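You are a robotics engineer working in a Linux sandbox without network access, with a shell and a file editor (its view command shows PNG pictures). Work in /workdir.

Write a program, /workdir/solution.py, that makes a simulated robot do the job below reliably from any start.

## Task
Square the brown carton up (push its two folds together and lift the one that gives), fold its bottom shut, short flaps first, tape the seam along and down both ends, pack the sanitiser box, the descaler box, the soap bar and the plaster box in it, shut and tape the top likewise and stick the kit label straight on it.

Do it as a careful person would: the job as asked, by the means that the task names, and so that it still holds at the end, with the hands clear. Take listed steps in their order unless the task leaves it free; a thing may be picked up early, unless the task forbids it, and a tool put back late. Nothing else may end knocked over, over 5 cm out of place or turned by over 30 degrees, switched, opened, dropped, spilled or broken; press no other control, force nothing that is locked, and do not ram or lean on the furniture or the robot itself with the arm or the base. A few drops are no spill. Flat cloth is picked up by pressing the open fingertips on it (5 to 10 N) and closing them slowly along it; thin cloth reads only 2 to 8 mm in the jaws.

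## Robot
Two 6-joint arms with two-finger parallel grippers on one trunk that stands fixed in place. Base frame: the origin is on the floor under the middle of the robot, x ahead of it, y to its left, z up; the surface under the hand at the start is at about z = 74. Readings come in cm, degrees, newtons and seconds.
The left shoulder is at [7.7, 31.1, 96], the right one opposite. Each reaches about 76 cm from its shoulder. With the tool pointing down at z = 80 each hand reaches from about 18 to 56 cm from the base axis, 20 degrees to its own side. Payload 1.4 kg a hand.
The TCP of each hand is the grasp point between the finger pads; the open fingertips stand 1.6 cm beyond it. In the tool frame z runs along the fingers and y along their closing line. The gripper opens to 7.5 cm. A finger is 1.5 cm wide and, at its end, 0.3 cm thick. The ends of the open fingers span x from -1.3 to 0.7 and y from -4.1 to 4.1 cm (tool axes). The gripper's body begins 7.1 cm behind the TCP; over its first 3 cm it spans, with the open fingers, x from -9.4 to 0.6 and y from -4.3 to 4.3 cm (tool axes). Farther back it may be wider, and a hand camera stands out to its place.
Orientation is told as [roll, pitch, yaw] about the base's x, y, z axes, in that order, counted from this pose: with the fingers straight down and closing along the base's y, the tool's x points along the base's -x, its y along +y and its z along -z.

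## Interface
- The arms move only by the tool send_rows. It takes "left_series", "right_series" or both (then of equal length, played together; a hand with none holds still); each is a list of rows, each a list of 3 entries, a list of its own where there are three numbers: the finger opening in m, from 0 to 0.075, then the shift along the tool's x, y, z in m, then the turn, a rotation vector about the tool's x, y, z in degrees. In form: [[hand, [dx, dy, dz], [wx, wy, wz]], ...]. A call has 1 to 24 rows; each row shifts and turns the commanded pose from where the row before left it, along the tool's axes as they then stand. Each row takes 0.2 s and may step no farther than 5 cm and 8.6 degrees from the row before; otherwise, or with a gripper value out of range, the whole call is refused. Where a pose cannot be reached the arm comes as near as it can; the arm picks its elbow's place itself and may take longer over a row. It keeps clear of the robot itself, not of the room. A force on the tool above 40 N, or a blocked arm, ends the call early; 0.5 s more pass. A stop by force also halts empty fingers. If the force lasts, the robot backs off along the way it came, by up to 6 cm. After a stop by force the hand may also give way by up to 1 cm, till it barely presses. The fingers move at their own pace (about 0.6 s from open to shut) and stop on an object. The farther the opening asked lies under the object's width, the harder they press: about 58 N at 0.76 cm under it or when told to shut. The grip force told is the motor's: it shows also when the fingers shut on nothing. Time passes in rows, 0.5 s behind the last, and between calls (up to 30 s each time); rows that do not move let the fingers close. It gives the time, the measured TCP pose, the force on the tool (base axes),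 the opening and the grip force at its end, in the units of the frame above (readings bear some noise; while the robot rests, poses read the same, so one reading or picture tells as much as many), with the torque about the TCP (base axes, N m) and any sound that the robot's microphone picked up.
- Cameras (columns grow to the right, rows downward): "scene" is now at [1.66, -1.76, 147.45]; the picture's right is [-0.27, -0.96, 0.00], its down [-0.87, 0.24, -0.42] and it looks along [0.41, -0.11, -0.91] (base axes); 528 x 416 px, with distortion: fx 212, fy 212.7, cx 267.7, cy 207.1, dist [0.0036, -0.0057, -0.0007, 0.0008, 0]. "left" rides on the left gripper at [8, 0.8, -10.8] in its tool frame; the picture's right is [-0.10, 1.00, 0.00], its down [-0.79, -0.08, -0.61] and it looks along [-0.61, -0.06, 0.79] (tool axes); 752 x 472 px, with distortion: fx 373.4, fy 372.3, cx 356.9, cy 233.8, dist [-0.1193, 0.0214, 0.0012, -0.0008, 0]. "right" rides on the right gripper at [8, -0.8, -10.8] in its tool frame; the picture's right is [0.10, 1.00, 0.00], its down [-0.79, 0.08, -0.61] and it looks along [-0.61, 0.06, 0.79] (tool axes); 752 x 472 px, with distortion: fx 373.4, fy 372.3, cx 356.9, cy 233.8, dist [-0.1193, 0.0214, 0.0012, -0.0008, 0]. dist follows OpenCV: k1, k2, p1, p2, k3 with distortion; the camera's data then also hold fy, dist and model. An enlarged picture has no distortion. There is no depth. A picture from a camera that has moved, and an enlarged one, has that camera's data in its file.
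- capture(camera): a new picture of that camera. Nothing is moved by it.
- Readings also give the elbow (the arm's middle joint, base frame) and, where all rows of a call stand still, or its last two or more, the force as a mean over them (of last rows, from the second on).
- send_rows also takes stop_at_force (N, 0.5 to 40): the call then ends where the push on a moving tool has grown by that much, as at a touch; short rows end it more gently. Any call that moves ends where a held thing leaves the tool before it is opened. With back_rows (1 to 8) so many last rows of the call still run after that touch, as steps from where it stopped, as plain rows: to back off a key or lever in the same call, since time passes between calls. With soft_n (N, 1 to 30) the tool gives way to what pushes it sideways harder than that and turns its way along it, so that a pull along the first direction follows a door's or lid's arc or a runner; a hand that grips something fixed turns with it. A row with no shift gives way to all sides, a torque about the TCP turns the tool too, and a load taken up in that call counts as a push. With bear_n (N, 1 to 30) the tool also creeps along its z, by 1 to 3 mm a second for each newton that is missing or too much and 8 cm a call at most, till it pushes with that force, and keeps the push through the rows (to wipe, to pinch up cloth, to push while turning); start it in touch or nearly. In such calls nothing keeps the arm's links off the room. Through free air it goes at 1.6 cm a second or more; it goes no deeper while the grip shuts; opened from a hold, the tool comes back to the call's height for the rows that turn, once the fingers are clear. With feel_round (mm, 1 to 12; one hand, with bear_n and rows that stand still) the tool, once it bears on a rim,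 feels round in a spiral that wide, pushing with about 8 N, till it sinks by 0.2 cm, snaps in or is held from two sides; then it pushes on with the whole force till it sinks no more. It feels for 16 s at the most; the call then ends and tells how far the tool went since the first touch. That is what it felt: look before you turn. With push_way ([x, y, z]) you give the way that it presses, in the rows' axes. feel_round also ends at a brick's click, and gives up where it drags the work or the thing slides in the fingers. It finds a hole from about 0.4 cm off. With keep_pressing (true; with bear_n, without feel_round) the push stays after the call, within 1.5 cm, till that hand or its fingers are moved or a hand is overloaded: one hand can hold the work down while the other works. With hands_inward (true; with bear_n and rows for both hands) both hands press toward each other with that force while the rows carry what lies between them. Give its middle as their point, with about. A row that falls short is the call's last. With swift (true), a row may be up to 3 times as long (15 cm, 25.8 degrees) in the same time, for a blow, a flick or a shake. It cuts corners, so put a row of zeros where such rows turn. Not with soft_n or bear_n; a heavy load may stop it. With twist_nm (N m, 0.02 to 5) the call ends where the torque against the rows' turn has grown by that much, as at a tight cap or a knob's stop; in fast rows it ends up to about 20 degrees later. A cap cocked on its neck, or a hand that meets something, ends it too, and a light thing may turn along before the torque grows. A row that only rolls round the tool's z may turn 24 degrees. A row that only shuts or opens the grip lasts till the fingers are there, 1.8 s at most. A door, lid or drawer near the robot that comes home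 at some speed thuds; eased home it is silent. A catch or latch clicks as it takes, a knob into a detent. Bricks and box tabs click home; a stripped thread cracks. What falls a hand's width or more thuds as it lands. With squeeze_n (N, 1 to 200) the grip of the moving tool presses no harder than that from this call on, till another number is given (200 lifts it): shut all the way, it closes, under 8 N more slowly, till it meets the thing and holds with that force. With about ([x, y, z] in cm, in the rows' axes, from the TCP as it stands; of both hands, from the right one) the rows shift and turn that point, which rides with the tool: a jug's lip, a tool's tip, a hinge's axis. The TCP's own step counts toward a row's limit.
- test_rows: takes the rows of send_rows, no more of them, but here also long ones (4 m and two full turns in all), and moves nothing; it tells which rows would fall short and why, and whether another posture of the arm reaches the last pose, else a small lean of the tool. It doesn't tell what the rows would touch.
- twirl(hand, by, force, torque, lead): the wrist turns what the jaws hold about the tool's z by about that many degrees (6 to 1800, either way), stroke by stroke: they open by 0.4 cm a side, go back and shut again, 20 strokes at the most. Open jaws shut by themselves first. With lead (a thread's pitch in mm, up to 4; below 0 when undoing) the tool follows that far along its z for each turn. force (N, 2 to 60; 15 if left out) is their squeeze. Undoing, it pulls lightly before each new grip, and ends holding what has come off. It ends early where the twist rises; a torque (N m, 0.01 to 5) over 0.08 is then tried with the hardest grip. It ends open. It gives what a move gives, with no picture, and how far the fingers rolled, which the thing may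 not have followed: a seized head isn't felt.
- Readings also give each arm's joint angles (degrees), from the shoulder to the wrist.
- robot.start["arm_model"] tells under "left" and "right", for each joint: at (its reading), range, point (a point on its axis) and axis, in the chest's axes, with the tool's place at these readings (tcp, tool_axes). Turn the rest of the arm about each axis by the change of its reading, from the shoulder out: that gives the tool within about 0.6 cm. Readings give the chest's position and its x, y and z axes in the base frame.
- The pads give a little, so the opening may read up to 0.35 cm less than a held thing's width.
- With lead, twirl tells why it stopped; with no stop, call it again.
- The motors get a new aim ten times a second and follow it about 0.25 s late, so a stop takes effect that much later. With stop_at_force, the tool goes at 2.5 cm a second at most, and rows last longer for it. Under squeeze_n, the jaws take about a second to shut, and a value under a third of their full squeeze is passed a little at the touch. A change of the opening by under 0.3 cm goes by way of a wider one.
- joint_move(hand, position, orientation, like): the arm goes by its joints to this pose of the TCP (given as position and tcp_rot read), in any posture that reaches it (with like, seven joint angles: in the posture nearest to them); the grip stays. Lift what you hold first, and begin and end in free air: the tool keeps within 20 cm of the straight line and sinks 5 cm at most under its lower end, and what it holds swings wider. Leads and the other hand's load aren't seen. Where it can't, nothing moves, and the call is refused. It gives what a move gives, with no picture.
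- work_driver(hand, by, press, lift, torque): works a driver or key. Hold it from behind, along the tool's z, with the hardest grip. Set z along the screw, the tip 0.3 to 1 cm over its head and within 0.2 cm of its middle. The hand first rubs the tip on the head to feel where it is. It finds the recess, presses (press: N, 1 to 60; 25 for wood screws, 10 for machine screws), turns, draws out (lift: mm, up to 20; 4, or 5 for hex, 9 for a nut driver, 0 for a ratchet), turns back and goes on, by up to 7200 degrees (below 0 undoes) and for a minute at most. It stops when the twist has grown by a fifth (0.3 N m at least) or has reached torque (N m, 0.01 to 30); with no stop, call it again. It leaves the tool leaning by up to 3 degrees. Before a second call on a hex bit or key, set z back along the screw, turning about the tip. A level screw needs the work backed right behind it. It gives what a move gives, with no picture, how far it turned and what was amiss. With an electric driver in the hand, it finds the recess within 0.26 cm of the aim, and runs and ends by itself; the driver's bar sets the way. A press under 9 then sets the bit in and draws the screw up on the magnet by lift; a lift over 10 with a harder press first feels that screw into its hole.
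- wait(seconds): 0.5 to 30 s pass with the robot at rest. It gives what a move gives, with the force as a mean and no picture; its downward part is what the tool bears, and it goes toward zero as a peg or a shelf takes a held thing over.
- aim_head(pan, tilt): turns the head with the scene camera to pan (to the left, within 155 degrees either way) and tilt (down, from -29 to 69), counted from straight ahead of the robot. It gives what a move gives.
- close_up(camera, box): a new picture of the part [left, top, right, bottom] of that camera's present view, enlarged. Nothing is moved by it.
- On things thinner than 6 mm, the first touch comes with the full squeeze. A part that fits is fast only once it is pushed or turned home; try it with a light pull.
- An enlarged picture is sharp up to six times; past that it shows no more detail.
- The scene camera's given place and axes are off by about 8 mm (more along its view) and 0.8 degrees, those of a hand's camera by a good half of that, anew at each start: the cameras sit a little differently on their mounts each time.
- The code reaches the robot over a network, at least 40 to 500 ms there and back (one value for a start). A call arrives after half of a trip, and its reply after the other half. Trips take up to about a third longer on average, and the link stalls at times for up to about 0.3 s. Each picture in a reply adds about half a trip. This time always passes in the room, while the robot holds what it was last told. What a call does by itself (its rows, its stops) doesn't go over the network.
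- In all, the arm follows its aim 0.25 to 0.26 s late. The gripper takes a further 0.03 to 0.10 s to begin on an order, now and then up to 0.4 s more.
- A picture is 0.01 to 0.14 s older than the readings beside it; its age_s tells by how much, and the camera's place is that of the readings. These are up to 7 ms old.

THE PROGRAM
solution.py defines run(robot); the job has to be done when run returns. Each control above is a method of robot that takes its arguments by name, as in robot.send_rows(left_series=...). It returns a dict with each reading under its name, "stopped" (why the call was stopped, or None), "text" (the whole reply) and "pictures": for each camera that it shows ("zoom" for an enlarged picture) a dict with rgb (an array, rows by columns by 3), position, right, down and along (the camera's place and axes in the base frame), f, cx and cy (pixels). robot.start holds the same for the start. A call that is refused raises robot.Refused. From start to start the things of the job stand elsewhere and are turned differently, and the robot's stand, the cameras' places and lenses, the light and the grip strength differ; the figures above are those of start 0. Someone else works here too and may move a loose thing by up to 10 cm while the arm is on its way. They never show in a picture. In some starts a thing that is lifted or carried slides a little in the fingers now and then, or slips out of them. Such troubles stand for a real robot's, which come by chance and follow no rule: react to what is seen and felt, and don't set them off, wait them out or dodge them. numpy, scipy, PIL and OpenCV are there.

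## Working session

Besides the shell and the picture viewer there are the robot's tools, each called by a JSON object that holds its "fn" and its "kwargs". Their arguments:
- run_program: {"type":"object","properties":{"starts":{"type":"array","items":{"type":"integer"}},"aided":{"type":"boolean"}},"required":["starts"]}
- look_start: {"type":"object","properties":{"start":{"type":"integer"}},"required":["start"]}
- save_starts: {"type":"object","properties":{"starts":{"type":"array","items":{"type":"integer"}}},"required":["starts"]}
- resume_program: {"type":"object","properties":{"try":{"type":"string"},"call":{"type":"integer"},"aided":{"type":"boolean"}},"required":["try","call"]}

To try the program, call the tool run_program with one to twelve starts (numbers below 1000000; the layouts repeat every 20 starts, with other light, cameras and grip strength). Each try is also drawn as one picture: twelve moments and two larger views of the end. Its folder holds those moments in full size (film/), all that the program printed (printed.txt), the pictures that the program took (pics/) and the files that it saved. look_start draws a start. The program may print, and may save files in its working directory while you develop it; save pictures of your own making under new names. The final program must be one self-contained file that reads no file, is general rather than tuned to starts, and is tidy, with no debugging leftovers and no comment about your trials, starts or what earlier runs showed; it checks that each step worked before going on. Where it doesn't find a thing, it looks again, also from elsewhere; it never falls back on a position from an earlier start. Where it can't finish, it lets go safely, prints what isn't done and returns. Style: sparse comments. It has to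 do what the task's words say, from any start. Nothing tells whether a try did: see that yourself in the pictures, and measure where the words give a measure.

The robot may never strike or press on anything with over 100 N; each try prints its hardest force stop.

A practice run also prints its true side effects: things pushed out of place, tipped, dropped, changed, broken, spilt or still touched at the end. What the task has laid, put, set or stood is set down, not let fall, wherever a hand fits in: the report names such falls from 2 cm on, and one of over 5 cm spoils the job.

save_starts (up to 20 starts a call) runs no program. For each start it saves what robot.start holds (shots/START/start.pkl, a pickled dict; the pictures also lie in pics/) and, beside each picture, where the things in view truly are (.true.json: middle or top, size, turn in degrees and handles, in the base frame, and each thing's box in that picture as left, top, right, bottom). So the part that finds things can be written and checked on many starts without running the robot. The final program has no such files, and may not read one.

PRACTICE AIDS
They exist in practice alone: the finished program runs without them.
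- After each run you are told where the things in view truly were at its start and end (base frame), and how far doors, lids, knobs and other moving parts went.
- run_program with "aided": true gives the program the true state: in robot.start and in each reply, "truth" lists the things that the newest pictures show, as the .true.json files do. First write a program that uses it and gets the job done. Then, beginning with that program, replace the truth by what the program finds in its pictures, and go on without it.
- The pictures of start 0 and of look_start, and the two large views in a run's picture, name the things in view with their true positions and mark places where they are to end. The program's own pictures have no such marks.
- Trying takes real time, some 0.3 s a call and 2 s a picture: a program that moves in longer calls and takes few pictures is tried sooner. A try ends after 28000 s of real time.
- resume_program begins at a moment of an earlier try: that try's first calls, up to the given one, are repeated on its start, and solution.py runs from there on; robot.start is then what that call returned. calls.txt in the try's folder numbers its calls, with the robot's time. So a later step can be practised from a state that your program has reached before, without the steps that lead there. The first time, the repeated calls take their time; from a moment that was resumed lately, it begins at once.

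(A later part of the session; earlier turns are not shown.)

{"fn": "run_program", "kwargs": {"starts": [20,21,22,23,24,25,27,29,31,34,35,37], "aided": true}}

```text
start 20: the program ran to its end; ended at 1904 s after 936 calls; force stops 0; side effects: none; picture: runs/114_start20/film.png
truly, at the start (base frame, cm): brown carton middle [42.5, -13.9, 74.2], turned -89.0 degrees; sanitiser box middle [44.4, 17.3, 76.6], turned -95.0 degrees; brown carton inside top [38.1, -14.0, 81.3], turned -89.0 degrees; descaler box middle [43.9, 5.3, 76.3], turned -90.0 degrees; soap bar middle [36.0, 17.7, 76.1], turned -95.0 degrees; plaster box middle [35.5, 5.7, 76.2], turned -90.0 degrees; kit label middle [56.8, 11.8, 81.5], turned -113.0 degrees; brown carton left bottom flap middle [34.2, -11.1, 74.8], turned to 0.0 degrees (shut 90.0, open 0.0); brown carton front bottom flap middle [33.9, -14.1, 74.2], turned to 0.0 degrees (shut 90.0, open 0.0); brown carton left wall middle [42.5, -10.9, 74.8], turned to 2.0 degrees (shut 90.0, open 0.0); brown carton back bottom flap middle [34.2, -28.1, 75.1], turned to 0.0 degrees (shut 90.0, open 0.0); brown carton back wall middle [42.8, -27.9, 75.1], turned to 178.0 degrees (shut 90.0, open 0.0); brown carton left top flap middle [50.7, -10.8, 74.8], turned to 0.0 degrees (shut 90.0, open 0.0); brown carton front top flap middle [51.2, -13.8, 74.2], turned to 0.0 degrees (shut 90.0, open 0.0); brown carton back top flap middle [51.4, -27.8, 75.1], turned to 0.0 degrees (shut 90.0, open 0.0); folded teal t-shirt middle [63.3, 67.8, 76.9], turned -89.0 degrees
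truly, at the end (base frame, cm): brown carton middle [40.7, -24.2, 79.2], turned 157.0 degrees; sanitiser box middle [44.4, 17.7, 76.6], turned -94.0 degrees; descaler box middle [44.5, -21.2, 76.2], turned 153.0 degrees; soap bar middle [37.8, -17.2, 76.1], turned 153.0 degrees; kit label middle [56.8, 11.8, 81.5], turned -113.0 degrees; brown carton front top flap middle [41.8, -21.8, 86.7], turned to 48.5 degrees (shut 90.0, open 0.0); brown carton right top flap middle [37.4, -14.9, 83.9], turned to 92.5 degrees (shut 90.0, open 0.0); brown carton left top flap middle [49.5, -20.3, 84.0], turned to 90.5 degrees (shut 90.0, open 0.0); brown carton right wall middle [34.1, -13.5, 79.3], turned to 88.6 degrees (shut 90.0, open 0.0); brown carton back top flap middle [46.3, -10.4, 88.0], turned to -10.4 degrees (shut 90.0, open 0.0)
truly, parts that move: brown carton left bottom flap turns from 90 (shut) to 0 (open) degrees: 0 at the start, -0.2 to 139.2 on the way, 89.6 at the end; brown carton front bottom flap turns from 90 (shut) to 0 (open) degrees: 0 at the start, -9.5 to 90.3 on the way, 89.2 at the end; brown carton left wall turns from 90 (shut) to 0 (open) degrees: 2 at the start, 2 to 135 on the way, 88.6 at the end; brown carton back bottom flap turns from 90 (shut) to 0 (open) degrees: 0 at the start, -39.6 to 90.3 on the way, 89.2 at the end; brown carton back wall turns from 90 (shut) to 0 (open) degrees: 178 at the start, 45 to 178 on the way, 91.4 at the end; brown carton left top flap turns from 90 (shut) to 0 (open) degrees: 0 at the start, -0.9 to 149.7 on the way, 90.5 at the end; brown carton front top flap turns from 90 (shut) to 0 (open) degrees: 0 at the start, -0.7 to 90.5 on the way, 48.5 at the end; brown carton back top flap turns from 90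 (shut) to 0 (open) degrees: 0 at the start, -26 to 27 on the way, -10.4 at the end
pack, try 1: the plaster box has been moved
pack, try 2: the soap bar has been moved
pack, try 3: the soap bar has been moved
tape, try 1: the strip has a gap
tape, try 2: the strip has a gap
tape, try 3: the tape gun was not found
take label, try 1: the left hand cannot reach [43. 34. 92.]
take label, try 2: the left hand cannot reach [43. 34. 92.]
take label, try 3: the left hand cannot reach [43. 34. 92.]

start 21: the program ran to its end; ended at 694 s after 314 calls; force stops 0; side effects: none; picture: runs/114_start21/film.png
truly, at the start (base frame, cm): sanitiser box middle [33.1, -8.1, 76.6], turned -180.0 degrees; brown carton inside top [29.6, -29.5, 81.3], turned -73.0 degrees; descaler box middle [21.1, -8.7, 76.3], turned -175.0 degrees; soap bar middle [32.7, 0.3, 76.1], turned -180.0 degrees; plaster box middle [20.7, -0.3, 76.2], turned -175.0 degrees; kit label middle [43.7, -1.6, 81.5], turned -97.0 degrees; brown carton back bottom flap middle [29.5, -44.1, 75.1], turned to 0.0 degrees (shut 90.0, open 0.0); brown carton back wall middle [37.8, -41.7, 75.1], turned to 178.0 degrees (shut 90.0, open 0.0); brown carton front bottom flap middle [25.6, -30.7, 74.2], turned to 0.0 degrees (shut 90.0, open 0.0); brown carton left bottom flap middle [25.1, -27.7, 74.8], turned to 0.0 degrees (shut 90.0, open 0.0); brown carton left wall middle [33.0, -25.4, 74.8], turned to 2.0 degrees (shut 90.0, open 0.0); brown carton back top flap middle [46.1, -39.2, 75.1], turned to 0.0 degrees (shut 90.0, open 0.0); brown carton front top flap middle [42.1, -25.8, 74.2], turned to 0.0 degrees (shut 90.0, open 0.0); red tape gun middle [33.8, -59.4, 76.9], turned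 8.0 degrees; brown carton left top flap middle [40.9, -23.0, 74.8], turned to 0.0 degrees (shut 90.0, open 0.0); folded teal t-shirt middle [48.4, 57.8, 76.9], turned -89.0 degrees
truly, at the end (base frame, cm): brown carton middle [35.1, -35.9, 86.1], turned -19.0 degrees; sanitiser box middle [33.6, -6.4, 76.6], turned -175.0 degrees; brown carton inside top [37.4, -29.2, 90.6], turned -19.0 degrees; descaler box middle [21.7, -7.9, 76.3], turned -170.0 degrees; soap bar middle [32.5, 1.9, 76.1], turned -175.0 degrees; plaster box middle [20.6, 0.4, 76.2], turned -170.0 degrees; kit label middle [43.7, -1.6, 81.5], turned -97.0 degrees; brown carton front bottom flap middle [35.1, -35.9, 94.8], turned to 1.3 degrees (shut 90.0, open 0.0); brown carton left bottom flap middle [31.3, -27.2, 91.6], turned to 78.2 degrees (shut 90.0, open 0.0); brown carton left wall middle [28.1, -25.9, 86.1], turned to 87.4 degrees (shut 90.0, open 0.0); brown carton right bottom flap middle [44.0, -31.3, 91.0], turned to 87.8 degrees (shut 90.0, open 0.0); brown carton front top flap middle [35.1, -35.9, 77.5], turned to 1.3 degrees (shut 90.0, open 0.0); brown carton back bottom flap middle [40.2, -23.0, 94.8], turned to 7.2 degrees (shut 90.0, open 0.0); red tape gun middle [33.8, -59.4, 76.9], turned 8.0 degrees; brown carton right wall middle [47.3, -32.6, 86.1], turned to 87.4 degrees (shut 90.0, open 0.0); brown carton left top flap middle [28.1, -25.9, 77.9], turned to 0.0 degrees (shut 90.0, open 0.0)
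truly, parts that move: brown carton back bottom flap turns from 90 (shut) to 0 (open) degrees: 0 at the start, -39.8 to 26.7 on the way, 7.2 at the end; brown carton back wall turns from 90 (shut) to 0 (open) degrees: 178 at the start, 45 to 178 on the way, 92.6 at the end; brown carton front bottom flap turns from 90 (shut) to 0 (open) degrees: 0 at the start, -9.3 to 4.3 on the way, 1.3 at the end; brown carton left bottom flap turns from 90 (shut) to 0 (open) degrees: 0 at the start, -0.1 to 133.3 on the way, 78.2 at the end; brown carton left wall turns from 90 (shut) to 0 (open) degrees: 2 at the start, 2 to 135 on the way, 87.4 at the end; brown carton back top flap turns from 90 (shut) to 0 (open) degrees: 0 at the start, -5.8 to 2.7 on the way, -1.4 at the end; brown carton front top flap turns from 90 (shut) to 0 (open) degrees: 0 at the start, -1.2 to 11.6 on the way, 1.3 at the end; brown carton left top flap turns from 90 (shut) to 0 (open) degrees: 0 at the start, 0 to 0 on the way, 0 at the end
bend long flap, try 1: a long flap has not bent down
bend long flap, try 2: a long flap has not bent down
bend long flap, try 3: a long flap has not bent down

start 22: the program ran to its end; ended at 1462 s after 684 calls; force stops 0; side effects: none; picture: runs/114_start22/film.png
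truly, at the start (base frame, cm): brown carton middle [46.9, -7.4, 74.2], turned -81.0 degrees; sanitiser box middle [36.3, 16.4, 76.6], turned 75.0 degrees; brown carton inside top [42.5, -8.2, 81.3], turned -81.0 degrees; descaler box middle [38.9, 28.1, 76.3], turned 80.0 degrees; soap bar middle [44.5, 14.5, 76.1], turned 75.0 degrees; plaster box middle [47.1, 26.2, 76.2], turned 80.0 degrees; kit label middle [57.5, 16.1, 81.5], turned -77.0 degrees; brown carton left bottom flap middle [38.2, -5.8, 74.8], turned to 0.0 degrees (shut 90.0, open 0.0); brown carton front bottom flap middle [38.3, -8.9, 74.2], turned to 0.0 degrees (shut 90.0, open 0.0); stores board middle [41.7, 21.3, 74.4], turned 77.0 degrees; brown carton back bottom flap middle [40.6, -22.7, 75.1], turned to 0.0 degrees (shut 90.0, open 0.0); brown carton left wall middle [46.4, -4.5, 74.8], turned to 2.0 degrees (shut 90.0, open 0.0); brown carton back wall middle [49.2, -21.3, 75.1], turned to 178.0 degrees (shut 90.0, open 0.0); brown carton left top flap middle [54.5, -3.1, 74.8], turned to 0.0 degrees (shut 90.0, open 0.0); brown carton front top flap middle [55.4, -6.0, 74.2], turned to 0.0 degrees (shut 90.0, open 0.0); brown carton back top flap middle [57.7, -19.8, 75.1], turned to 0.0 degrees (shut 90.0, open 0.0)
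truly, at the end (base frame, cm): brown carton middle [39.2, -24.0, 79.6], turned 151.0 degrees; sanitiser box middle [36.3, 16.4, 76.6], turned 75.0 degrees; brown carton inside top [42.6, -17.8, 74.9], turned 151.0 degrees; descaler box middle [38.9, 28.1, 76.3], turned 80.0 degrees; soap bar middle [44.5, 14.5, 76.1], turned 75.0 degrees; plaster box middle [47.1, 26.2, 76.2], turned 80.0 degrees; kit label middle [57.5, 16.1, 81.5], turned -77.0 degrees; brown carton front top flap middle [39.3, -23.8, 88.2], turned to 0.7 degrees (shut 90.0, open 0.0); brown carton right top flap middle [33.7, -12.6, 87.6], turned to 0.0 degrees (shut 90.0, open 0.0); brown carton left top flap middle [51.5, -22.4, 87.6], turned to 0.7 degrees (shut 90.0, open 0.0); red tape gun middle [52.2, -59.5, 76.9], turned 40.0 degrees; brown carton front bottom flap middle [40.8, -21.0, 74.3], turned to 88.8 degrees (shut 90.0, open 0.0); stores board middle [41.7, 21.3, 74.4], turned 77.0 degrees; brown carton right wall middle [33.6, -12.8, 79.4], turned to 89.0 degrees (shut 90.0, open 0.0); brown carton left wall middle [51.5, -22.6, 79.4], turned to 89.0 degrees (shut 90.0, open 0.0); brown carton back top flap middle [46.0, -11.2, 87.9], turned to 1.2 degrees (shut 90.0, open 0.0)
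truly, parts that move: brown carton left bottom flap turns from 90 (shut) to 0 (open) degrees: 0 at the start, 0 to 137.6 on the way, 89.6 at the end; brown carton front bottom flap turns from 90 (shut) to 0 (open) degrees: 0 at the start, -9.1 to 90.3 on the way, 88.8 at the end; brown carton back bottom flap turns from 90 (shut) to 0 (open) degrees: 0 at the start, -38.3 to 90.3 on the way, 88.7 at the end; brown carton left wall turns from 90 (shut) to 0 (open) degrees: 2 at the start, 2 to 135 on the way, 89 at the end; brown carton back wall turns from 90 (shut) to 0 (open) degrees: 178 at the start, 45 to 178 on the way, 91 at the end; brown carton left top flap turns from 90 (shut) to 0 (open) degrees: 0 at the start, 0 to 0.8 on the way, 0.7 at the end; brown carton front top flap turns from 90 (shut) to 0 (open) degrees: 0 at the start, -0.4 to 7.9 on the way, 0.7 at the end; brown carton back top flap turns from 90 (shut) to 0 (open) degrees: 0 at the start, -2.6 to 7.8 on the way, 1.2 at the end
shut short flaps, try 1: a short flap stands too high
tape, try 1: the strip has a gap
tape, try 2: a move was stopped: stopped in row 10 (right hand): the held thing left the tool; the commanded pose is now the measured one
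tape, try 3: a move was stopped: stopped in row 24 (right hand): the held thing left the tool; the commanded pose is now the measured one
turn over, try 1: the carton has not turned over
turn over, try 2: the carton has not turned over
turn over, try 3: the carton has not turned over

start 23: the program ran to its end; ended at 1451 s after 602 calls; force stops 0; side effects: none; picture: runs/114_start23/film.png
truly, at the start (base frame, cm): brown carton middle [54.0, -16.2, 74.2], turned -108.0 degrees; sanitiser box middle [43.9, 6.3, 76.6], turned 93.0 degrees; brown carton inside top [49.8, -14.8, 81.3], turned -108.0 degrees; descaler box middle [42.7, 18.3, 76.3], turned 98.0 degrees; soap bar middle [52.3, 7.1, 76.1], turned 93.0 degrees; plaster box middle [51.1, 19.1, 76.2], turned 98.0 degrees; kit label middle [63.2, 10.0, 81.5], turned -90.0 degrees; brown carton back bottom flap middle [41.5, -26.9, 75.1], turned to 0.0 degrees (shut 90.0, open 0.0); brown carton front bottom flap middle [45.8, -13.5, 74.2], turned to 0.0 degrees (shut 90.0, open 0.0); brown carton left bottom flap middle [47.1, -10.8, 74.8], turned to 0.0 degrees (shut 90.0, open 0.0); brown carton back wall middle [49.7, -29.5, 75.1], turned to 178.0 degrees (shut 90.0, open 0.0); brown carton left wall middle [54.9, -13.3, 74.8], turned to 2.0 degrees (shut 90.0, open 0.0); brown carton back top flap middle [57.9, -32.2, 75.1], turned to 0.0 degrees (shut 90.0, open 0.0); brown carton left top flap middle [62.8, -15.9, 74.8], turned to 0.0 degrees (shut 90.0, open 0.0); folded teal t-shirt middle [68.4, 67.8, 76.9], turned -89.0 degrees; brown carton front top flap middle [62.2, -18.9, 74.2], turned to 0.0 degrees (shut 90.0, open 0.0)
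truly, at the end (base frame, cm): brown carton middle [39.8, -24.6, 79.6], turned 158.0 degrees; sanitiser box middle [43.9, 6.3, 76.6], turned 93.0 degrees; brown carton inside top [42.5, -18.1, 75.0], turned 158.0 degrees; descaler box middle [42.7, 18.3, 76.3], turned 98.0 degrees; soap bar middle [52.3, 7.1, 76.1], turned 93.0 degrees; plaster box middle [51.1, 19.1, 76.2], turned 98.0 degrees; kit label middle [63.2, 10.0, 81.5], turned -90.0 degrees; brown carton front top flap middle [39.9, -24.3, 88.2], turned to 3.0 degrees (shut 90.0, open 0.0); brown carton right top flap middle [33.1, -13.9, 87.7], turned to 0.8 degrees (shut 90.0, open 0.0); red tape gun middle [51.3, -51.4, 76.9], turned 26.0 degrees; brown carton left top flap middle [51.8, -21.6, 87.6], turned to 1.2 degrees (shut 90.0, open 0.0); brown carton right wall middle [33.0, -14.0, 79.4], turned to 88.8 degrees (shut 90.0, open 0.0); brown carton front bottom flap middle [41.1, -21.4, 74.4], turned to 89.6 degrees (shut 90.0, open 0.0); brown carton left wall middle [51.8, -21.8, 79.4], turned to 88.8 degrees (shut 90.0, open 0.0); brown carton right bottom flap middle [36.3, -15.4, 74.7], turned to 89.6 degrees (shut 90.0, open 0.0); brown carton back top flap middle [45.1, -11.1, 87.9], turned to 1.3 degrees (shut 90.0, open 0.0)
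truly, parts that move: brown carton back bottom flap turns from 90 (shut) to 0 (open) degrees: 0 at the start, -44.6 to 90.3 on the way, 88.6 at the end; brown carton front bottom flap turns from 90 (shut) to 0 (open) degrees: 0 at the start, -9.6 to 90.3 on the way, 89.6 at the end; brown carton left bottom flap turns from 90 (shut) to 0 (open) degrees: 0 at the start, 0 to 138.4 on the way, 89.7 at the end; brown carton back wall turns from 90 (shut) to 0 (open) degrees: 178 at the start, 45 to 178 on the way, 91.2 at the end; brown carton left wall turns from 90 (shut) to 0 (open) degrees: 2 at the start, 2 to 135 on the way, 88.8 at the end; brown carton back top flap turns from 90 (shut) to 0 (open) degrees: 0 at the start, -2.2 to 3.4 on the way, 1.3 at the end; brown carton left top flap turns from 90 (shut) to 0 (open) degrees: 0 at the start, -1.3 to 1.3 on the way, 1.2 at the end; brown carton front top flap turns from 90 (shut) to 0 (open) degrees: 0 at the start, -1 to 16.1 on the way, 3 at the end
crack, try 1: the flap did not come up
turn over, try 1: the carton has not turned over
turn over, try 2: the carton has not turned over
turn over, try 3: the carton has not turned over

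start 24: the program ran to its end; ended at 1390 s after 632 calls; force stops 0; side effects: none; picture: runs/114_start24/film.png
truly, at the start (base frame, cm): brown carton middle [51.8, -18.5, 74.2], turned -78.0 degrees; sanitiser box middle [48.2, 16.5, 76.6], turned -89.0 degrees; brown carton inside top [47.4, -19.4, 81.3], turned -78.0 degrees; descaler box middle [49.0, 4.5, 76.3], turned -84.0 degrees; soap bar middle [39.9, 15.9, 76.1], turned -89.0 degrees; plaster box middle [40.6, 4.0, 76.2], turned -84.0 degrees; kit label middle [60.7, 14.7, 81.5], turned -104.0 degrees; brown carton left bottom flap middle [43.1, -17.2, 74.8], turned to 0.0 degrees (shut 90.0, open 0.0); brown carton front bottom flap middle [43.3, -20.2, 74.2], turned to 0.0 degrees (shut 90.0, open 0.0); brown carton back bottom flap middle [46.1, -33.9, 75.1], turned to 0.0 degrees (shut 90.0, open 0.0); brown carton left wall middle [51.2, -15.6, 74.8], turned to 2.0 degrees (shut 90.0, open 0.0); brown carton back wall middle [54.6, -32.2, 75.1], turned to 178.0 degrees (shut 90.0, open 0.0); brown carton left top flap middle [59.2, -13.9, 74.8], turned to 0.0 degrees (shut 90.0, open 0.0); brown carton front top flap middle [60.2, -16.8, 74.2], turned to 0.0 degrees (shut 90.0, open 0.0); brown carton back top flap middle [63.0, -30.5, 75.1], turned to 0.0 degrees (shut 90.0, open 0.0); stores board middle [44.4, 10.2, 74.4], turned -86.0 degrees
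truly, at the end (base frame, cm): brown carton middle [36.4, -22.6, 84.4], turned 61.0 degrees; sanitiser box middle [48.2, 16.5, 76.6], turned -89.0 degrees; brown carton inside top [36.0, -14.2, 84.2], turned 61.0 degrees; descaler box middle [46.0, 4.8, 76.3], turned -82.0 degrees; soap bar middle [39.9, 15.9, 76.1], turned -89.0 degrees; plaster box middle [40.6, 4.0, 76.2], turned -84.0 degrees; kit label middle [60.7, 14.7, 81.5], turned -104.0 degrees; brown carton front top flap middle [44.0, -26.7, 84.4], turned to 0.8 degrees (shut 90.0, open 0.0); brown carton right wall middle [40.0, -16.0, 94.5], turned to 88.4 degrees (shut 90.0, open 0.0); brown carton right top flap middle [47.2, -20.1, 94.5], turned to 0.3 degrees (shut 90.0, open 0.0); brown carton front bottom flap middle [33.6, -17.0, 84.3], turned to 88.6 degrees (shut 90.0, open 0.0); brown carton right bottom flap middle [35.9, -13.8, 91.0], turned to 89.6 degrees (shut 90.0, open 0.0); brown carton back bottom flap middle [37.1, -10.6, 84.4], turned to 88.7 degrees (shut 90.0, open 0.0); brown carton left bottom flap middle [35.6, -14.3, 77.7], turned to 89.6 degrees (shut 90.0, open 0.0); brown carton left wall middle [39.7, -16.5, 74.2], turned to 88.4 degrees (shut 90.0, open 0.0); brown carton left top flap middle [46.9, -20.5, 74.2], turned to 1.0 degrees (shut 90.0, open 0.0)
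truly, parts that move: brown carton left bottom flap turns from 90 (shut) to 0 (open) degrees: 0 at the start, 0 to 139.6 on the way, 89.6 at the end; brown carton front bottom flap turns from 90 (shut) to 0 (open) degrees: 0 at the start, -9.4 to 90.3 on the way, 88.6 at the end; brown carton back bottom flap turns from 90 (shut) to 0 (open) degrees: 0 at the start, -42.6 to 90.3 on the way, 88.7 at the end; brown carton left wall turns from 90 (shut) to 0 (open) degrees: 2 at the start, 2 to 135 on the way, 88.4 at the end; brown carton back wall turns from 90 (shut) to 0 (open) degrees: 178 at the start, 45 to 178 on the way, 91.6 at the end; brown carton left top flap turns from 90 (shut) to 0 (open) degrees: 0 at the start, -0.1 to 1.2 on the way, 1 at the end; brown carton front top flap turns from 90 (shut) to 0 (open) degrees: 0 at the start, -0.9 to 14.8 on the way, 0.8 at the end; brown carton back top flap turns from 90 (shut) to 0 (open) degrees: 0 at the start, -1.6 to 3.5 on the way, 1.1 at the end
tape, try 1: the roller has not come to the near edge
tape, try 2: the tape gun was not found
tape, try 3: the tape gun was not found
turn over, try 1: the carton has not turned over
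turn over, try 2: the carton has not turned over
turn over, try 3: the carton has not turned over

start 25: the program ran to its end; ended at 377 s after 163 calls; force stops 0; side effects: none; picture: runs/114_start25/film.png
truly, at the start (base frame, cm): brown carton middle [31.7, -20.2, 74.2], turned -91.0 degrees; sanitiser box middle [35.6, 24.3, 76.6], turned -90.0 degrees; brown carton inside top [27.3, -20.1, 81.3], turned -91.0 degrees; descaler box middle [36.1, 12.3, 76.3], turned -85.0 degrees; soap bar middle [27.2, 23.9, 76.1], turned -90.0 degrees; plaster box middle [27.7, 11.9, 76.2], turned -85.0 degrees; kit label middle [50.1, 8.5, 81.5], turned -104.0 degrees; stores board middle [31.7, 18.1, 74.4], turned -87.0 degrees; brown carton left wall middle [31.8, -17.2, 74.8], turned to 2.0 degrees (shut 90.0, open 0.0); brown carton left bottom flap middle [23.6, -17.0, 74.8], turned to 0.0 degrees (shut 90.0, open 0.0); brown carton left top flap middle [40.1, -17.4, 74.8], turned to 0.0 degrees (shut 90.0, open 0.0); brown carton front bottom flap middle [23.1, -20.0, 74.2], turned to 0.0 degrees (shut 90.0, open 0.0); brown carton front top flap middle [40.4, -20.4, 74.2], turned to 0.0 degrees (shut 90.0, open 0.0); label feeder middle [53.8, 7.6, 77.7], turned -104.0 degrees; brown carton back wall middle [31.4, -34.2, 75.1], turned to 178.0 degrees (shut 90.0, open 0.0); brown carton back bottom flap middle [22.8, -34.0, 75.1], turned to 0.0 degrees (shut 90.0, open 0.0)
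truly, at the end (base frame, cm): brown carton middle [43.4, -16.4, 74.2], turned -116.0 degrees; sanitiser box middle [35.6, 24.3, 76.6], turned -90.0 degrees; brown carton inside top [39.4, -14.5, 81.3], turned -116.0 degrees; descaler box middle [36.1, 12.3, 76.3], turned -85.0 degrees; soap bar middle [27.2, 23.9, 76.1], turned -90.0 degrees; plaster box middle [27.7, 11.9, 76.2], turned -85.0 degrees; kit label middle [50.1, 8.5, 81.5], turned -104.0 degrees; red tape gun middle [36.0, -61.9, 76.9], turned 5.0 degrees; brown carton right wall middle [35.9, -31.7, 74.4], turned to 2.0 degrees (shut 90.0, open 0.0); brown carton back wall middle [37.3, -29.0, 75.1], turned to 178.0 degrees (shut 90.0, open 0.0); brown carton right top flap middle [43.3, -35.3, 74.4], turned to 0.0 degrees (shut 90.0, open 0.0); brown carton back bottom flap middle [29.5, -25.2, 75.0], turned to 0.4 degrees (shut 90.0, open 0.0); brown carton back top flap middle [45.0, -32.8, 75.1], turned to -1.0 degrees (shut 90.0, open 0.0); folded teal t-shirt middle [53.4, 62.8, 76.9], turned -89.0 degrees; stores board middle [31.7, 18.1, 74.4], turned -87.0 degrees; folded teal t-shirt middle [54.1, 63.1, 74.9], turned -91.0 degrees
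truly, parts that move: brown carton left wall turns from 90 (shut) to 0 (open) degrees: 2 at the start, 2 to 2 on the way, 2 at the end; brown carton left bottom flap turns from 90 (shut) to 0 (open) degrees: 0 at the start, 0 to 0 on the way, 0 at the end; brown carton left top flap turns from 90 (shut) to 0 (open) degrees: 0 at the start, 0 to 0 on the way, 0 at the end; brown carton front bottom flap turns from 90 (shut) to 0 (open) degrees: 0 at the start, 0 to 0.1 on the way, 0.1 at the end; brown carton front top flap turns from 90 (shut) to 0 (open) degrees: 0 at the start, 0 to 0.2 on the way, 0 at the end; brown carton back wall turns from 90 (shut) to 0 (open) degrees: 178 at the start, 178 to 178 on the way, 178 at the end; brown carton back bottom flap turns from 90 (shut) to 0 (open) degrees: 0 at the start, 0 to 0.5 on the way, 0.4 at the end; brown carton back top flap turns from 90 (shut) to 0 (open) degrees: 0 at the start, -1 to 0 on the way, -1 at the end
crack, try 1: the fingertip has not found the flap's edge
crack, try 2: the fingertip has not found the flap's edge
crack, try 3: a move was stopped: stopped in row 22 (left hand): the arm was blocked (hand on the other arm); the commanded pose is now the measured one

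start 27: the program ran to its end; ended at 682 s after 305 calls; force stops 1, the hardest at 40 N; side effects: none; picture: runs/114_start27/film.png
truly, at the start (base frame, cm): sanitiser box middle [35.2, 12.0, 76.6], turned -92.0 degrees; brown carton inside top [35.4, -21.4, 81.3], turned -108.0 degrees; descaler box middle [35.2, 0.0, 76.3], turned -88.0 degrees; soap bar middle [26.8, 12.0, 76.1], turned -92.0 degrees; plaster box middle [26.8, 0.0, 76.2], turned -88.0 degrees; kit label middle [48.2, 5.0, 81.5], turned -90.0 degrees; brown carton back wall middle [35.2, -36.1, 75.1], turned to 178.0 degrees (shut 90.0, open 0.0); brown carton left wall middle [40.6, -19.9, 74.8], turned to 2.0 degrees (shut 90.0, open 0.0); brown carton front bottom flap middle [31.4, -20.1, 74.2], turned to 0.0 degrees (shut 90.0, open 0.0); brown carton back bottom flap middle [27.0, -33.4, 75.1], turned to 0.0 degrees (shut 90.0, open 0.0); brown carton left bottom flap middle [32.8, -17.4, 74.8], turned to 0.0 degrees (shut 90.0, open 0.0); brown carton front top flap middle [47.8, -25.5, 74.2], turned to 0.0 degrees (shut 90.0, open 0.0); brown carton back top flap middle [43.4, -38.8, 75.1], turned to 0.0 degrees (shut 90.0, open 0.0); brown carton left top flap middle [48.4, -22.5, 74.8], turned to 0.0 degrees (shut 90.0, open 0.0); red tape gun middle [39.0, -57.5, 76.9], turned 0.0 degrees; folded teal t-shirt middle [53.4, 62.8, 76.9], turned -89.0 degrees
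truly, at the end (base frame, cm): brown carton middle [37.2, -31.0, 86.1], turned -29.0 degrees; sanitiser box middle [35.2, 12.0, 76.6], turned -92.0 degrees; brown carton inside top [40.7, -24.8, 90.6], turned -29.0 degrees; descaler box middle [35.2, 0.0, 76.3], turned -88.0 degrees; soap bar middle [26.8, 12.0, 76.1], turned -92.0 degrees; plaster box middle [26.8, 0.0, 76.2], turned -88.0 degrees; kit label middle [48.2, 5.0, 81.5], turned -90.0 degrees; brown carton front bottom flap middle [37.3, -31.0, 94.8], turned to 1.4 degrees (shut 90.0, open 0.0); brown carton left bottom flap middle [35.0, -21.8, 91.5], turned to 79.0 degrees (shut 90.0, open 0.0); brown carton right bottom flap middle [46.8, -28.0, 91.0], turned to 87.1 degrees (shut 90.0, open 0.0); red tape gun middle [39.0, -57.5, 76.9], turned 0.0 degrees; brown carton front top flap middle [37.3, -30.9, 77.5], turned to 2.5 degrees (shut 90.0, open 0.0); brown carton left wall middle [32.0, -20.0, 86.1], turned to 87.5 degrees (shut 90.0, open 0.0); brown carton right wall middle [49.9, -29.8, 86.1], turned to 87.5 degrees (shut 90.0, open 0.0); brown carton back bottom flap middle [44.4, -19.3, 94.7], turned to 10.3 degrees (shut 90.0, open 0.0); brown carton left top flap middle [32.0, -20.0, 77.9], turned to 0.0 degrees (shut 90.0, open 0.0)
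truly, parts that move: brown carton back wall turns from 90 (shut) to 0 (open) degrees: 178 at the start, 45 to 178 on the way, 92.5 at the end; brown carton left wall turns from 90 (shut) to 0 (open) degrees: 2 at the start, 2 to 135 on the way, 87.5 at the end; brown carton front bottom flap turns from 90 (shut) to 0 (open) degrees: 0 at the start, -8.8 to 3.5 on the way, 1.4 at the end; brown carton back bottom flap turns from 90 (shut) to 0 (open) degrees: 0 at the start, -38.8 to 29.6 on the way, 10.3 at the end; brown carton left bottom flap turns from 90 (shut) to 0 (open) degrees: 0 at the start, 0 to 131.4 on the way, 79 at the end; brown carton front top flap turns from 90 (shut) to 0 (open) degrees: 0 at the start, -1 to 15.6 on the way, 2.5 at the end; brown carton back top flap turns from 90 (shut) to 0 (open) degrees: 0 at the start, -5.7 to 3 on the way, -1.3 at the end; brown carton left top flap turns from 90 (shut) to 0 (open) degrees: 0 at the start, 0 to 0 on the way, 0 at the end
bend long flap, try 1: a move was stopped: stopped in row 4 (left hand): the force on the tool passed its limit at 40 N (the readings are from after the stop); the commanded pose is now the measured one
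bend long flap, try 2: a long flap has not bent down
bend long flap, try 3: a long flap has not bent down

start 29: the program ran to its end; ended at 1342 s after 567 calls; force stops 0; side effects: none; picture: runs/114_start29/film.png
truly, at the start (base frame, cm): brown carton middle [53.8, -18.7, 74.2], turned -66.0 degrees; sanitiser box middle [49.6, 14.8, 76.6], turned -93.0 degrees; brown carton inside top [49.7, -20.5, 81.3], turned -66.0 degrees; descaler box middle [49.5, 2.8, 76.3], turned -88.0 degrees; soap bar middle [41.2, 14.8, 76.1], turned -93.0 degrees; plaster box middle [41.1, 2.8, 76.2], turned -88.0 degrees; kit label middle [61.4, 13.7, 81.5], turned -101.0 degrees; brown carton left bottom flap middle [45.0, -19.3, 74.8], turned to 0.0 degrees (shut 90.0, open 0.0); brown carton front bottom flap middle [45.9, -22.2, 74.2], turned to 0.0 degrees (shut 90.0, open 0.0); brown carton left wall middle [52.5, -15.9, 74.8], turned to 2.0 degrees (shut 90.0, open 0.0); brown carton back bottom flap middle [51.7, -35.0, 75.1], turned to 0.0 degrees (shut 90.0, open 0.0); brown carton back wall middle [59.5, -31.4, 75.1], turned to 178.0 degrees (shut 90.0, open 0.0); brown carton left top flap middle [60.0, -12.5, 74.8], turned to 0.0 degrees (shut 90.0, open 0.0); brown carton front top flap middle [61.6, -15.1, 74.2], turned to 0.0 degrees (shut 90.0, open 0.0); stores board middle [45.3, 8.8, 74.4], turned -90.0 degrees; brown carton back top flap middle [67.4, -27.8, 75.1], turned to 0.0 degrees (shut 90.0, open 0.0)
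truly, at the end (base frame, cm): brown carton middle [36.8, -23.7, 84.4], turned 60.0 degrees; sanitiser box middle [49.6, 14.8, 76.6], turned -93.0 degrees; brown carton inside top [36.5, -15.3, 84.2], turned 60.0 degrees; descaler box middle [49.5, 2.8, 76.3], turned -88.0 degrees; soap bar middle [41.2, 14.8, 76.1], turned -93.0 degrees; plaster box middle [41.1, 2.8, 76.2], turned -88.0 degrees; kit label middle [61.4, 13.7, 81.5], turned -101.0 degrees; brown carton front top flap middle [44.2, -28.1, 84.4], turned to 0.3 degrees (shut 90.0, open 0.0); brown carton right wall middle [40.5, -17.3, 94.5], turned to 89.0 degrees (shut 90.0, open 0.0); brown carton right top flap middle [47.6, -21.5, 94.5], turned to 0.2 degrees (shut 90.0, open 0.0); brown carton front bottom flap middle [34.2, -18.1, 84.3], turned to 89.6 degrees (shut 90.0, open 0.0); brown carton right bottom flap middle [36.4, -15.0, 91.0], turned to 89.6 degrees (shut 90.0, open 0.0); red tape gun middle [50.8, -53.8, 76.9], turned 31.0 degrees; brown carton back bottom flap middle [37.8, -11.8, 84.4], turned to 88.6 degrees (shut 90.0, open 0.0); brown carton left bottom flap middle [36.3, -15.3, 77.7], turned to 89.7 degrees (shut 90.0, open 0.0); brown carton left wall middle [40.3, -17.7, 74.2], turned to 89.0 degrees (shut 90.0, open 0.0)
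truly, parts that move: brown carton left bottom flap turns from 90 (shut) to 0 (open) degrees: 0 at the start, 0 to 140.6 on the way, 89.7 at the end; brown carton front bottom flap turns from 90 (shut) to 0 (open) degrees: 0 at the start, -9.4 to 90.3 on the way, 89.6 at the end; brown carton left wall turns from 90 (shut) to 0 (open) degrees: 2 at the start, 2 to 135 on the way, 89 at the end; brown carton back bottom flap turns from 90 (shut) to 0 (open) degrees: 0 at the start, -40.8 to 90.3 on the way, 88.6 at the end; brown carton back wall turns from 90 (shut) to 0 (open) degrees: 178 at the start, 45 to 178 on the way, 91 at the end; brown carton left top flap turns from 90 (shut) to 0 (open) degrees: 0 at the start, 0 to 1.3 on the way, 1 at the end; brown carton front top flap turns from 90 (shut) to 0 (open) degrees: 0 at the start, -0.8 to 12.5 on the way, 0.3 at the end; brown carton back top flap turns from 90 (shut) to 0 (open) degrees: 0 at the start, -2.1 to 4.2 on the way, 1.4 at the end
turn over, try 1: the carton has not turned over
turn over, try 2: the carton has not turned over
turn over, try 3: the carton has not turned over

start 31: the program ran to its end; ended at 1458 s after 636 calls; force stops 0; side effects: none; picture: runs/114_start31/film.png
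truly, at the start (base frame, cm): brown carton middle [37.9, -6.0, 74.2], turned -119.0 degrees; sanitiser box middle [28.7, 29.1, 76.6], turned 92.0 degrees; brown carton inside top [34.0, -3.9, 81.3], turned -119.0 degrees; descaler box middle [27.7, 41.0, 76.3], turned 97.0 degrees; soap bar middle [37.1, 29.8, 76.1], turned 92.0 degrees; plaster box middle [36.1, 41.8, 76.2], turned 97.0 degrees; kit label middle [49.7, 19.1, 81.5], turned -107.0 degrees; brown carton left bottom flap middle [32.1, 0.6, 74.8], turned to 0.0 degrees (shut 90.0, open 0.0); brown carton front bottom flap middle [30.3, -1.9, 74.2], turned to 0.0 degrees (shut 90.0, open 0.0); brown carton left wall middle [39.4, -3.4, 74.8], turned to 2.0 degrees (shut 90.0, open 0.0); brown carton back bottom flap middle [23.6, -14.1, 75.1], turned to 0.0 degrees (shut 90.0, open 0.0); brown carton back wall middle [31.2, -18.3, 75.1], turned to 178.0 degrees (shut 90.0, open 0.0); stores board middle [32.4, 35.4, 74.4], turned 95.0 degrees; brown carton left top flap middle [46.6, -7.3, 74.8], turned to 0.0 degrees (shut 90.0, open 0.0); brown carton front top flap middle [45.5, -10.1, 74.2], turned to 0.0 degrees (shut 90.0, open 0.0); brown carton back top flap middle [38.8, -22.4, 75.1], turned to 0.0 degrees (shut 90.0, open 0.0)
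truly, at the end (base frame, cm): brown carton middle [39.7, -25.3, 86.1], turned -26.0 degrees; sanitiser box middle [28.7, 29.1, 76.6], turned 92.0 degrees; brown carton inside top [42.9, -18.8, 90.6], turned -26.0 degrees; descaler box middle [27.7, 41.0, 76.3], turned 97.0 degrees; soap bar middle [37.1, 29.8, 76.1], turned 92.0 degrees; plaster box middle [36.1, 41.8, 76.2], turned 97.0 degrees; kit label middle [49.7, 19.1, 81.5], turned -107.0 degrees; red tape gun middle [37.0, -52.7, 76.9], turned 22.0 degrees; stores board middle [32.4, 35.4, 74.4], turned 95.0 degrees; brown carton front bottom flap middle [41.3, -22.1, 91.3], turned to 88.2 degrees (shut 90.0, open 0.0); brown carton left bottom flap middle [37.0, -16.0, 90.8], turned to 89.6 degrees (shut 90.0, open 0.0); brown carton front top flap middle [39.7, -25.2, 77.5], turned to 0.2 degrees (shut 90.0, open 0.0); brown carton left wall middle [33.9, -14.4, 86.1], turned to 88.9 degrees (shut 90.0, open 0.0); brown carton back bottom flap middle [44.7, -15.7, 91.3], turned to 88.5 degrees (shut 90.0, open 0.0); brown carton right wall middle [52.2, -23.3, 86.1], turned to 88.9 degrees (shut 90.0, open 0.0); brown carton left top flap middle [33.9, -14.4, 77.9], turned to 1.3 degrees (shut 90.0, open 0.0)
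truly, parts that move: brown carton left bottom flap turns from 90 (shut) to 0 (open) degrees: 0 at the start, 0 to 138.5 on the way, 89.6 at the end; brown carton front bottom flap turns from 90 (shut) to 0 (open) degrees: 0 at the start, -8 to 90.3 on the way, 88.2 at the end; brown carton left wall turns from 90 (shut) to 0 (open) degrees: 2 at the start, 2 to 135 on the way, 88.9 at the end; brown carton back bottom flap turns from 90 (shut) to 0 (open) degrees: 0 at the start, -52.1 to 90.4 on the way, 88.5 at the end; brown carton back wall turns from 90 (shut) to 0 (open) degrees: 178 at the start, 45 to 178 on the way, 91.1 at the end; brown carton left top flap turns from 90 (shut) to 0 (open) degrees: 0 at the start, 0 to 1.3 on the way, 1.3 at the end; brown carton front top flap turns from 90 (shut) to 0 (open) degrees: 0 at the start, -1.2 to 11.1 on the way, 0.2 at the end; brown carton back top flap turns from 90 (shut) to 0 (open) degrees: 0 at the start, -1.2 to 4.1 on the way, 0.9 at the end
crack, try 1: the flap did not come up
turn over, try 1: the carton has not turned over
turn over, try 2: the carton has not turned over
turn over, try 3: the carton has not turned over

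start 34: the program ran to its end; ended at 373 s after 172 calls; force stops 0; side effects: none; picture: runs/114_start34/film.png
truly, at the start (base frame, cm): brown carton middle [32.9, -14.1, 74.2], turned -75.0 degrees; sanitiser box middle [34.7, 23.1, 76.6], turned -106.0 degrees; brown carton inside top [28.6, -15.3, 81.3], turned -75.0 degrees; descaler box middle [32.0, 11.4, 76.3], turned -101.0 degrees; soap bar middle [26.6, 25.0, 76.1], turned -106.0 degrees; plaster box middle [23.8, 13.3, 76.2], turned -101.0 degrees; kit label middle [49.9, 9.3, 81.5], turned -56.0 degrees; brown carton left wall middle [32.1, -11.2, 74.8], turned to 2.0 degrees (shut 90.0, open 0.0); brown carton back wall middle [36.5, -27.6, 75.1], turned to 178.0 degrees (shut 90.0, open 0.0); brown carton front top flap middle [41.2, -11.9, 74.2], turned to 0.0 degrees (shut 90.0, open 0.0); brown carton left top flap middle [40.1, -9.1, 74.8], turned to 0.0 degrees (shut 90.0, open 0.0); brown carton back top flap middle [44.8, -25.4, 75.1], turned to 0.0 degrees (shut 90.0, open 0.0); brown carton front bottom flap middle [24.5, -16.4, 74.2], turned to 0.0 degrees (shut 90.0, open 0.0); stores board middle [29.3, 18.2, 74.4], turned -103.0 degrees; brown carton left bottom flap middle [24.1, -13.3, 74.8], turned to 0.0 degrees (shut 90.0, open 0.0); brown carton back bottom flap middle [28.2, -29.9, 75.1], turned to 0.0 degrees (shut 90.0, open 0.0)
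truly, at the end (base frame, cm): brown carton middle [42.0, -18.0, 74.2], turned -95.0 degrees; sanitiser box middle [34.7, 23.1, 76.6], turned -106.0 degrees; brown carton inside top [37.5, -17.6, 81.3], turned -95.0 degrees; descaler box middle [32.0, 11.4, 76.3], turned -101.0 degrees; soap bar middle [26.6, 25.0, 76.1], turned -106.0 degrees; plaster box middle [23.8, 13.3, 76.2], turned -101.0 degrees; kit label middle [49.9, 9.3, 81.5], turned -56.0 degrees; brown carton back bottom flap middle [32.3, -30.8, 78.7], turned to -19.4 degrees (shut 90.0, open 0.0); brown carton right bottom flap middle [32.2, -34.0, 75.7], turned to 0.3 degrees (shut 90.0, open 0.0); red tape gun middle [37.8, -54.9, 76.9], turned -1.0 degrees; brown carton right wall middle [40.4, -34.8, 75.6], turned to 12.0 degrees (shut 90.0, open 0.0); brown carton back wall middle [40.7, -31.6, 77.5], turned to 168.0 degrees (shut 90.0, open 0.0); brown carton right top flap middle [48.6, -35.6, 75.6], turned to -0.0 degrees (shut 90.0, open 0.0); brown carton back top flap middle [49.3, -32.4, 77.5], turned to -0.9 degrees (shut 90.0, open 0.0); brown carton front bottom flap middle [33.4, -17.2, 74.2], turned to 0.2 degrees (shut 90.0, open 0.0); brown carton left bottom flap middle [34.0, -14.1, 76.0], turned to 0.2 degrees (shut 90.0, open 0.0)
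truly, parts that move: brown carton left wall turns from 90 (shut) to 0 (open) degrees: 2 at the start, 2 to 100.7 on the way, 12 at the end; brown carton back wall turns from 90 (shut) to 0 (open) degrees: 178 at the start, 79.3 to 178 on the way, 168 at the end; brown carton front top flap turns from 90 (shut) to 0 (open) degrees: 0 at the start, -0.2 to 0.2 on the way, 0.2 at the end; brown carton left top flap turns from 90 (shut) to 0 (open) degrees: 0 at the start, 0 to 0 on the way, 0 at the end; brown carton back top flap turns from 90 (shut) to 0 (open) degrees: 0 at the start, -0.9 to 0 on the way, -0.9 at the end; brown carton front bottom flap turns from 90 (shut) to 0 (open) degrees: 0 at the start, -0.1 to 0.2 on the way, 0.2 at the end; brown carton left bottom flap turns from 90 (shut) to 0 (open) degrees: 0 at the start, 0 to 0.7 on the way, 0.2 at the end; brown carton back bottom flap turns from 90 (shut) to 0 (open) degrees: 0 at the start, -50.4 to 0.5 on the way, -19.4 at the end
crack, try 1: the flap did not come up
stand, try 1: the carton has been moved
stand, try 2: a flap is not in the jaws as it should be
stand, try 3: a flap is not in the jaws as it should be

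start 35: the program ran to its end; ended at 306 s after 151 calls; force stops 0; side effects: none; picture: runs/114_start35/film.png
truly, at the start (base frame, cm): brown carton middle [36.4, -11.2, 74.2], turned 14.0 degrees; sanitiser box middle [38.1, 30.1, 76.6], turned -95.0 degrees; brown carton inside top [37.5, -15.5, 81.3], turned 14.0 degrees; descaler box middle [37.6, 18.1, 76.3], turned -90.0 degrees; soap bar middle [29.7, 30.4, 76.1], turned -95.0 degrees; plaster box middle [29.2, 18.5, 76.2], turned -90.0 degrees; kit label middle [56.6, 21.0, 81.5], turned -119.0 degrees; stores board middle [33.6, 24.3, 74.4], turned -92.0 degrees; brown carton left top flap middle [31.5, -4.0, 74.8], turned to 0.0 degrees (shut 90.0, open 0.0); brown carton left wall middle [33.5, -11.9, 74.8], turned to 2.0 degrees (shut 90.0, open 0.0); brown carton front top flap middle [34.3, -2.8, 74.2], turned to 0.0 degrees (shut 90.0, open 0.0); brown carton left bottom flap middle [35.5, -19.9, 74.8], turned to 0.0 degrees (shut 90.0, open 0.0); brown carton front bottom flap middle [38.5, -19.6, 74.2], turned to 0.0 degrees (shut 90.0, open 0.0); label feeder middle [59.9, 19.1, 77.7], turned -119.0 degrees; brown carton back top flap middle [47.8, 0.6, 75.1], turned to 0.0 degrees (shut 90.0, open 0.0); brown carton back wall middle [50.0, -7.8, 75.1], turned to 178.0 degrees (shut 90.0, open 0.0)
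truly, at the end (base frame, cm): brown carton middle [46.0, -7.5, 74.2], turned -88.0 degrees; sanitiser box middle [38.1, 30.1, 76.6], turned -95.0 degrees; brown carton inside top [41.5, -7.6, 81.3], turned -88.0 degrees; descaler box middle [37.6, 18.1, 76.3], turned -90.0 degrees; soap bar middle [29.7, 30.4, 76.1], turned -95.0 degrees; plaster box middle [29.2, 18.5, 76.2], turned -90.0 degrees; kit label middle [56.6, 21.0, 81.5], turned -119.0 degrees; red tape gun middle [46.0, -45.9, 76.9], turned 5.0 degrees; stores board middle [33.6, 24.3, 74.4], turned -92.0 degrees; brown carton right bottom flap middle [38.2, -24.7, 74.4], turned to -0.0 degrees (shut 90.0, open 0.0); brown carton back bottom flap middle [37.7, -21.7, 75.0], turned to 0.5 degrees (shut 90.0, open 0.0); brown carton right wall middle [46.4, -24.5, 74.4], turned to 2.0 degrees (shut 90.0, open 0.0); brown carton back wall middle [46.4, -21.4, 75.1], turned to 178.0 degrees (shut 90.0, open 0.0)
truly, parts that move: brown carton left top flap turns from 90 (shut) to 0 (open) degrees: 0 at the start, 0 to 0 on the way, 0 at the end; brown carton left wall turns from 90 (shut) to 0 (open) degrees: 2 at the start, 2 to 2 on the way, 2 at the end; brown carton front top flap turns from 90 (shut) to 0 (open) degrees: 0 at the start, 0 to 0.1 on the way, 0.1 at the end; brown carton left bottom flap turns from 90 (shut) to 0 (open) degrees: 0 at the start, 0 to 0 on the way, 0 at the end; brown carton front bottom flap turns from 90 (shut) to 0 (open) degrees: 0 at the start, 0 to 0.1 on the way, 0.1 at the end; brown carton back top flap turns from 90 (shut) to 0 (open) degrees: 0 at the start, 0 to 0.6 on the way, 0.5 at the end; brown carton back wall turns from 90 (shut) to 0 (open) degrees: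 178 at the start, 178 to 178 on the way, 178 at the end; brown carton right top flap turns from 90 (shut) to 0 (open) degrees: -0 at the start, -0.1 to -0 on the way, -0 at the end
crack, try 1: the flap did not come up
crack, try 2: the flap did not come up
crack, try 3: the flap did not come up

start 37: the program ran to its end; ended at 1166 s after 503 calls; force stops 1, the hardest at 40 N; side effects: none; picture: runs/114_start37/film.png
truly, at the start (base frame, cm): brown carton middle [34.5, -16.4, 74.2], turned -71.0 degrees; sanitiser box middle [33.0, 17.6, 76.6], turned -1.0 degrees; brown carton inside top [30.3, -17.9, 81.3], turned -71.0 degrees; descaler box middle [45.0, 18.0, 76.3], turned 4.0 degrees; soap bar middle [33.3, 9.2, 76.1], turned -1.0 degrees; plaster box middle [45.3, 9.6, 76.2], turned 4.0 degrees; kit label middle [56.4, -0.6, 81.5], turned -98.0 degrees; brown carton left bottom flap middle [25.7, -16.2, 74.8], turned to 0.0 degrees (shut 90.0, open 0.0); brown carton left wall middle [33.5, -13.6, 74.8], turned to 2.0 degrees (shut 90.0, open 0.0); brown carton front bottom flap middle [26.3, -19.2, 74.2], turned to 0.0 degrees (shut 90.0, open 0.0); brown carton left top flap middle [41.4, -10.9, 74.8], turned to 0.0 degrees (shut 90.0, open 0.0); brown carton back bottom flap middle [30.8, -32.5, 75.1], turned to 0.0 degrees (shut 90.0, open 0.0); brown carton back wall middle [39.0, -29.7, 75.1], turned to 178.0 degrees (shut 90.0, open 0.0); brown carton front top flap middle [42.7, -13.7, 74.2], turned to 0.0 degrees (shut 90.0, open 0.0); brown carton back top flap middle [47.2, -26.9, 75.1], turned to 0.0 degrees (shut 90.0, open 0.0); folded teal t-shirt middle [58.4, 57.8, 76.9], turned -89.0 degrees
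truly, at the end (base frame, cm): brown carton middle [39.7, -28.0, 79.5], turned 158.0 degrees; sanitiser box middle [33.0, 17.6, 76.6], turned -1.0 degrees; brown carton inside top [42.4, -21.4, 74.9], turned 158.0 degrees; descaler box middle [45.0, 18.0, 76.3], turned 4.0 degrees; soap bar middle [33.3, 9.2, 76.1], turned -1.0 degrees; plaster box middle [45.3, 9.6, 76.2], turned 4.0 degrees; kit label middle [56.4, -0.6, 81.5], turned -98.0 degrees; brown carton front top flap middle [39.7, -27.8, 88.1], turned to 1.0 degrees (shut 90.0, open 0.0); brown carton right top flap middle [32.8, -17.3, 87.6], turned to -0.0 degrees (shut 90.0, open 0.0); brown carton left top flap middle [51.6, -25.0, 87.6], turned to 1.0 degrees (shut 90.0, open 0.0); brown carton right wall middle [32.8, -17.4, 79.4], turned to 88.3 degrees (shut 90.0, open 0.0); red tape gun middle [45.8, -66.5, 76.9], turned 11.0 degrees; brown carton front bottom flap middle [41.0, -24.8, 74.3], turned to 89.1 degrees (shut 90.0, open 0.0); brown carton back top flap middle [44.8, -14.5, 87.9], turned to 1.1 degrees (shut 90.0, open 0.0); brown carton right bottom flap middle [36.1, -18.8, 74.7], turned to 89.6 degrees (shut 90.0, open 0.0); brown carton left wall middle [51.6, -25.1, 79.4], turned to 88.3 degrees (shut 90.0, open 0.0)
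truly, parts that move: brown carton left bottom flap turns from 90 (shut) to 0 (open) degrees: 0 at the start, 0 to 140.2 on the way, 89.6 at the end; brown carton left wall turns from 90 (shut) to 0 (open) degrees: 2 at the start, 2 to 135 on the way, 88.3 at the end; brown carton front bottom flap turns from 90 (shut) to 0 (open) degrees: 0 at the start, -9 to 90.3 on the way, 89.1 at the end; brown carton left top flap turns from 90 (shut) to 0 (open) degrees: 0 at the start, 0 to 3.4 on the way, 1 at the end; brown carton back bottom flap turns from 90 (shut) to 0 (open) degrees: 0 at the start, -38.9 to 90.3 on the way, 89 at the end; brown carton back wall turns from 90 (shut) to 0 (open) degrees: 178 at the start, 45 to 178 on the way, 91.7 at the end; brown carton front top flap turns from 90 (shut) to 0 (open) degrees: 0 at the start, -0.6 to 9.4 on the way, 1 at the end; brown carton back top flap turns from 90 (shut) to 0 (open) degrees: 0 at the start, -1.9 to 11.6 on the way, 1.1 at the end
turn over, try 1: the carton has not turned over
turn over, try 2: the carton has not turned over
turn over, try 3: a move was stopped: stopped in row 5 (left hand): the force on the tool passed its limit at 40 N (the readings are from after the stop); the commanded pose is now the measured one
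```

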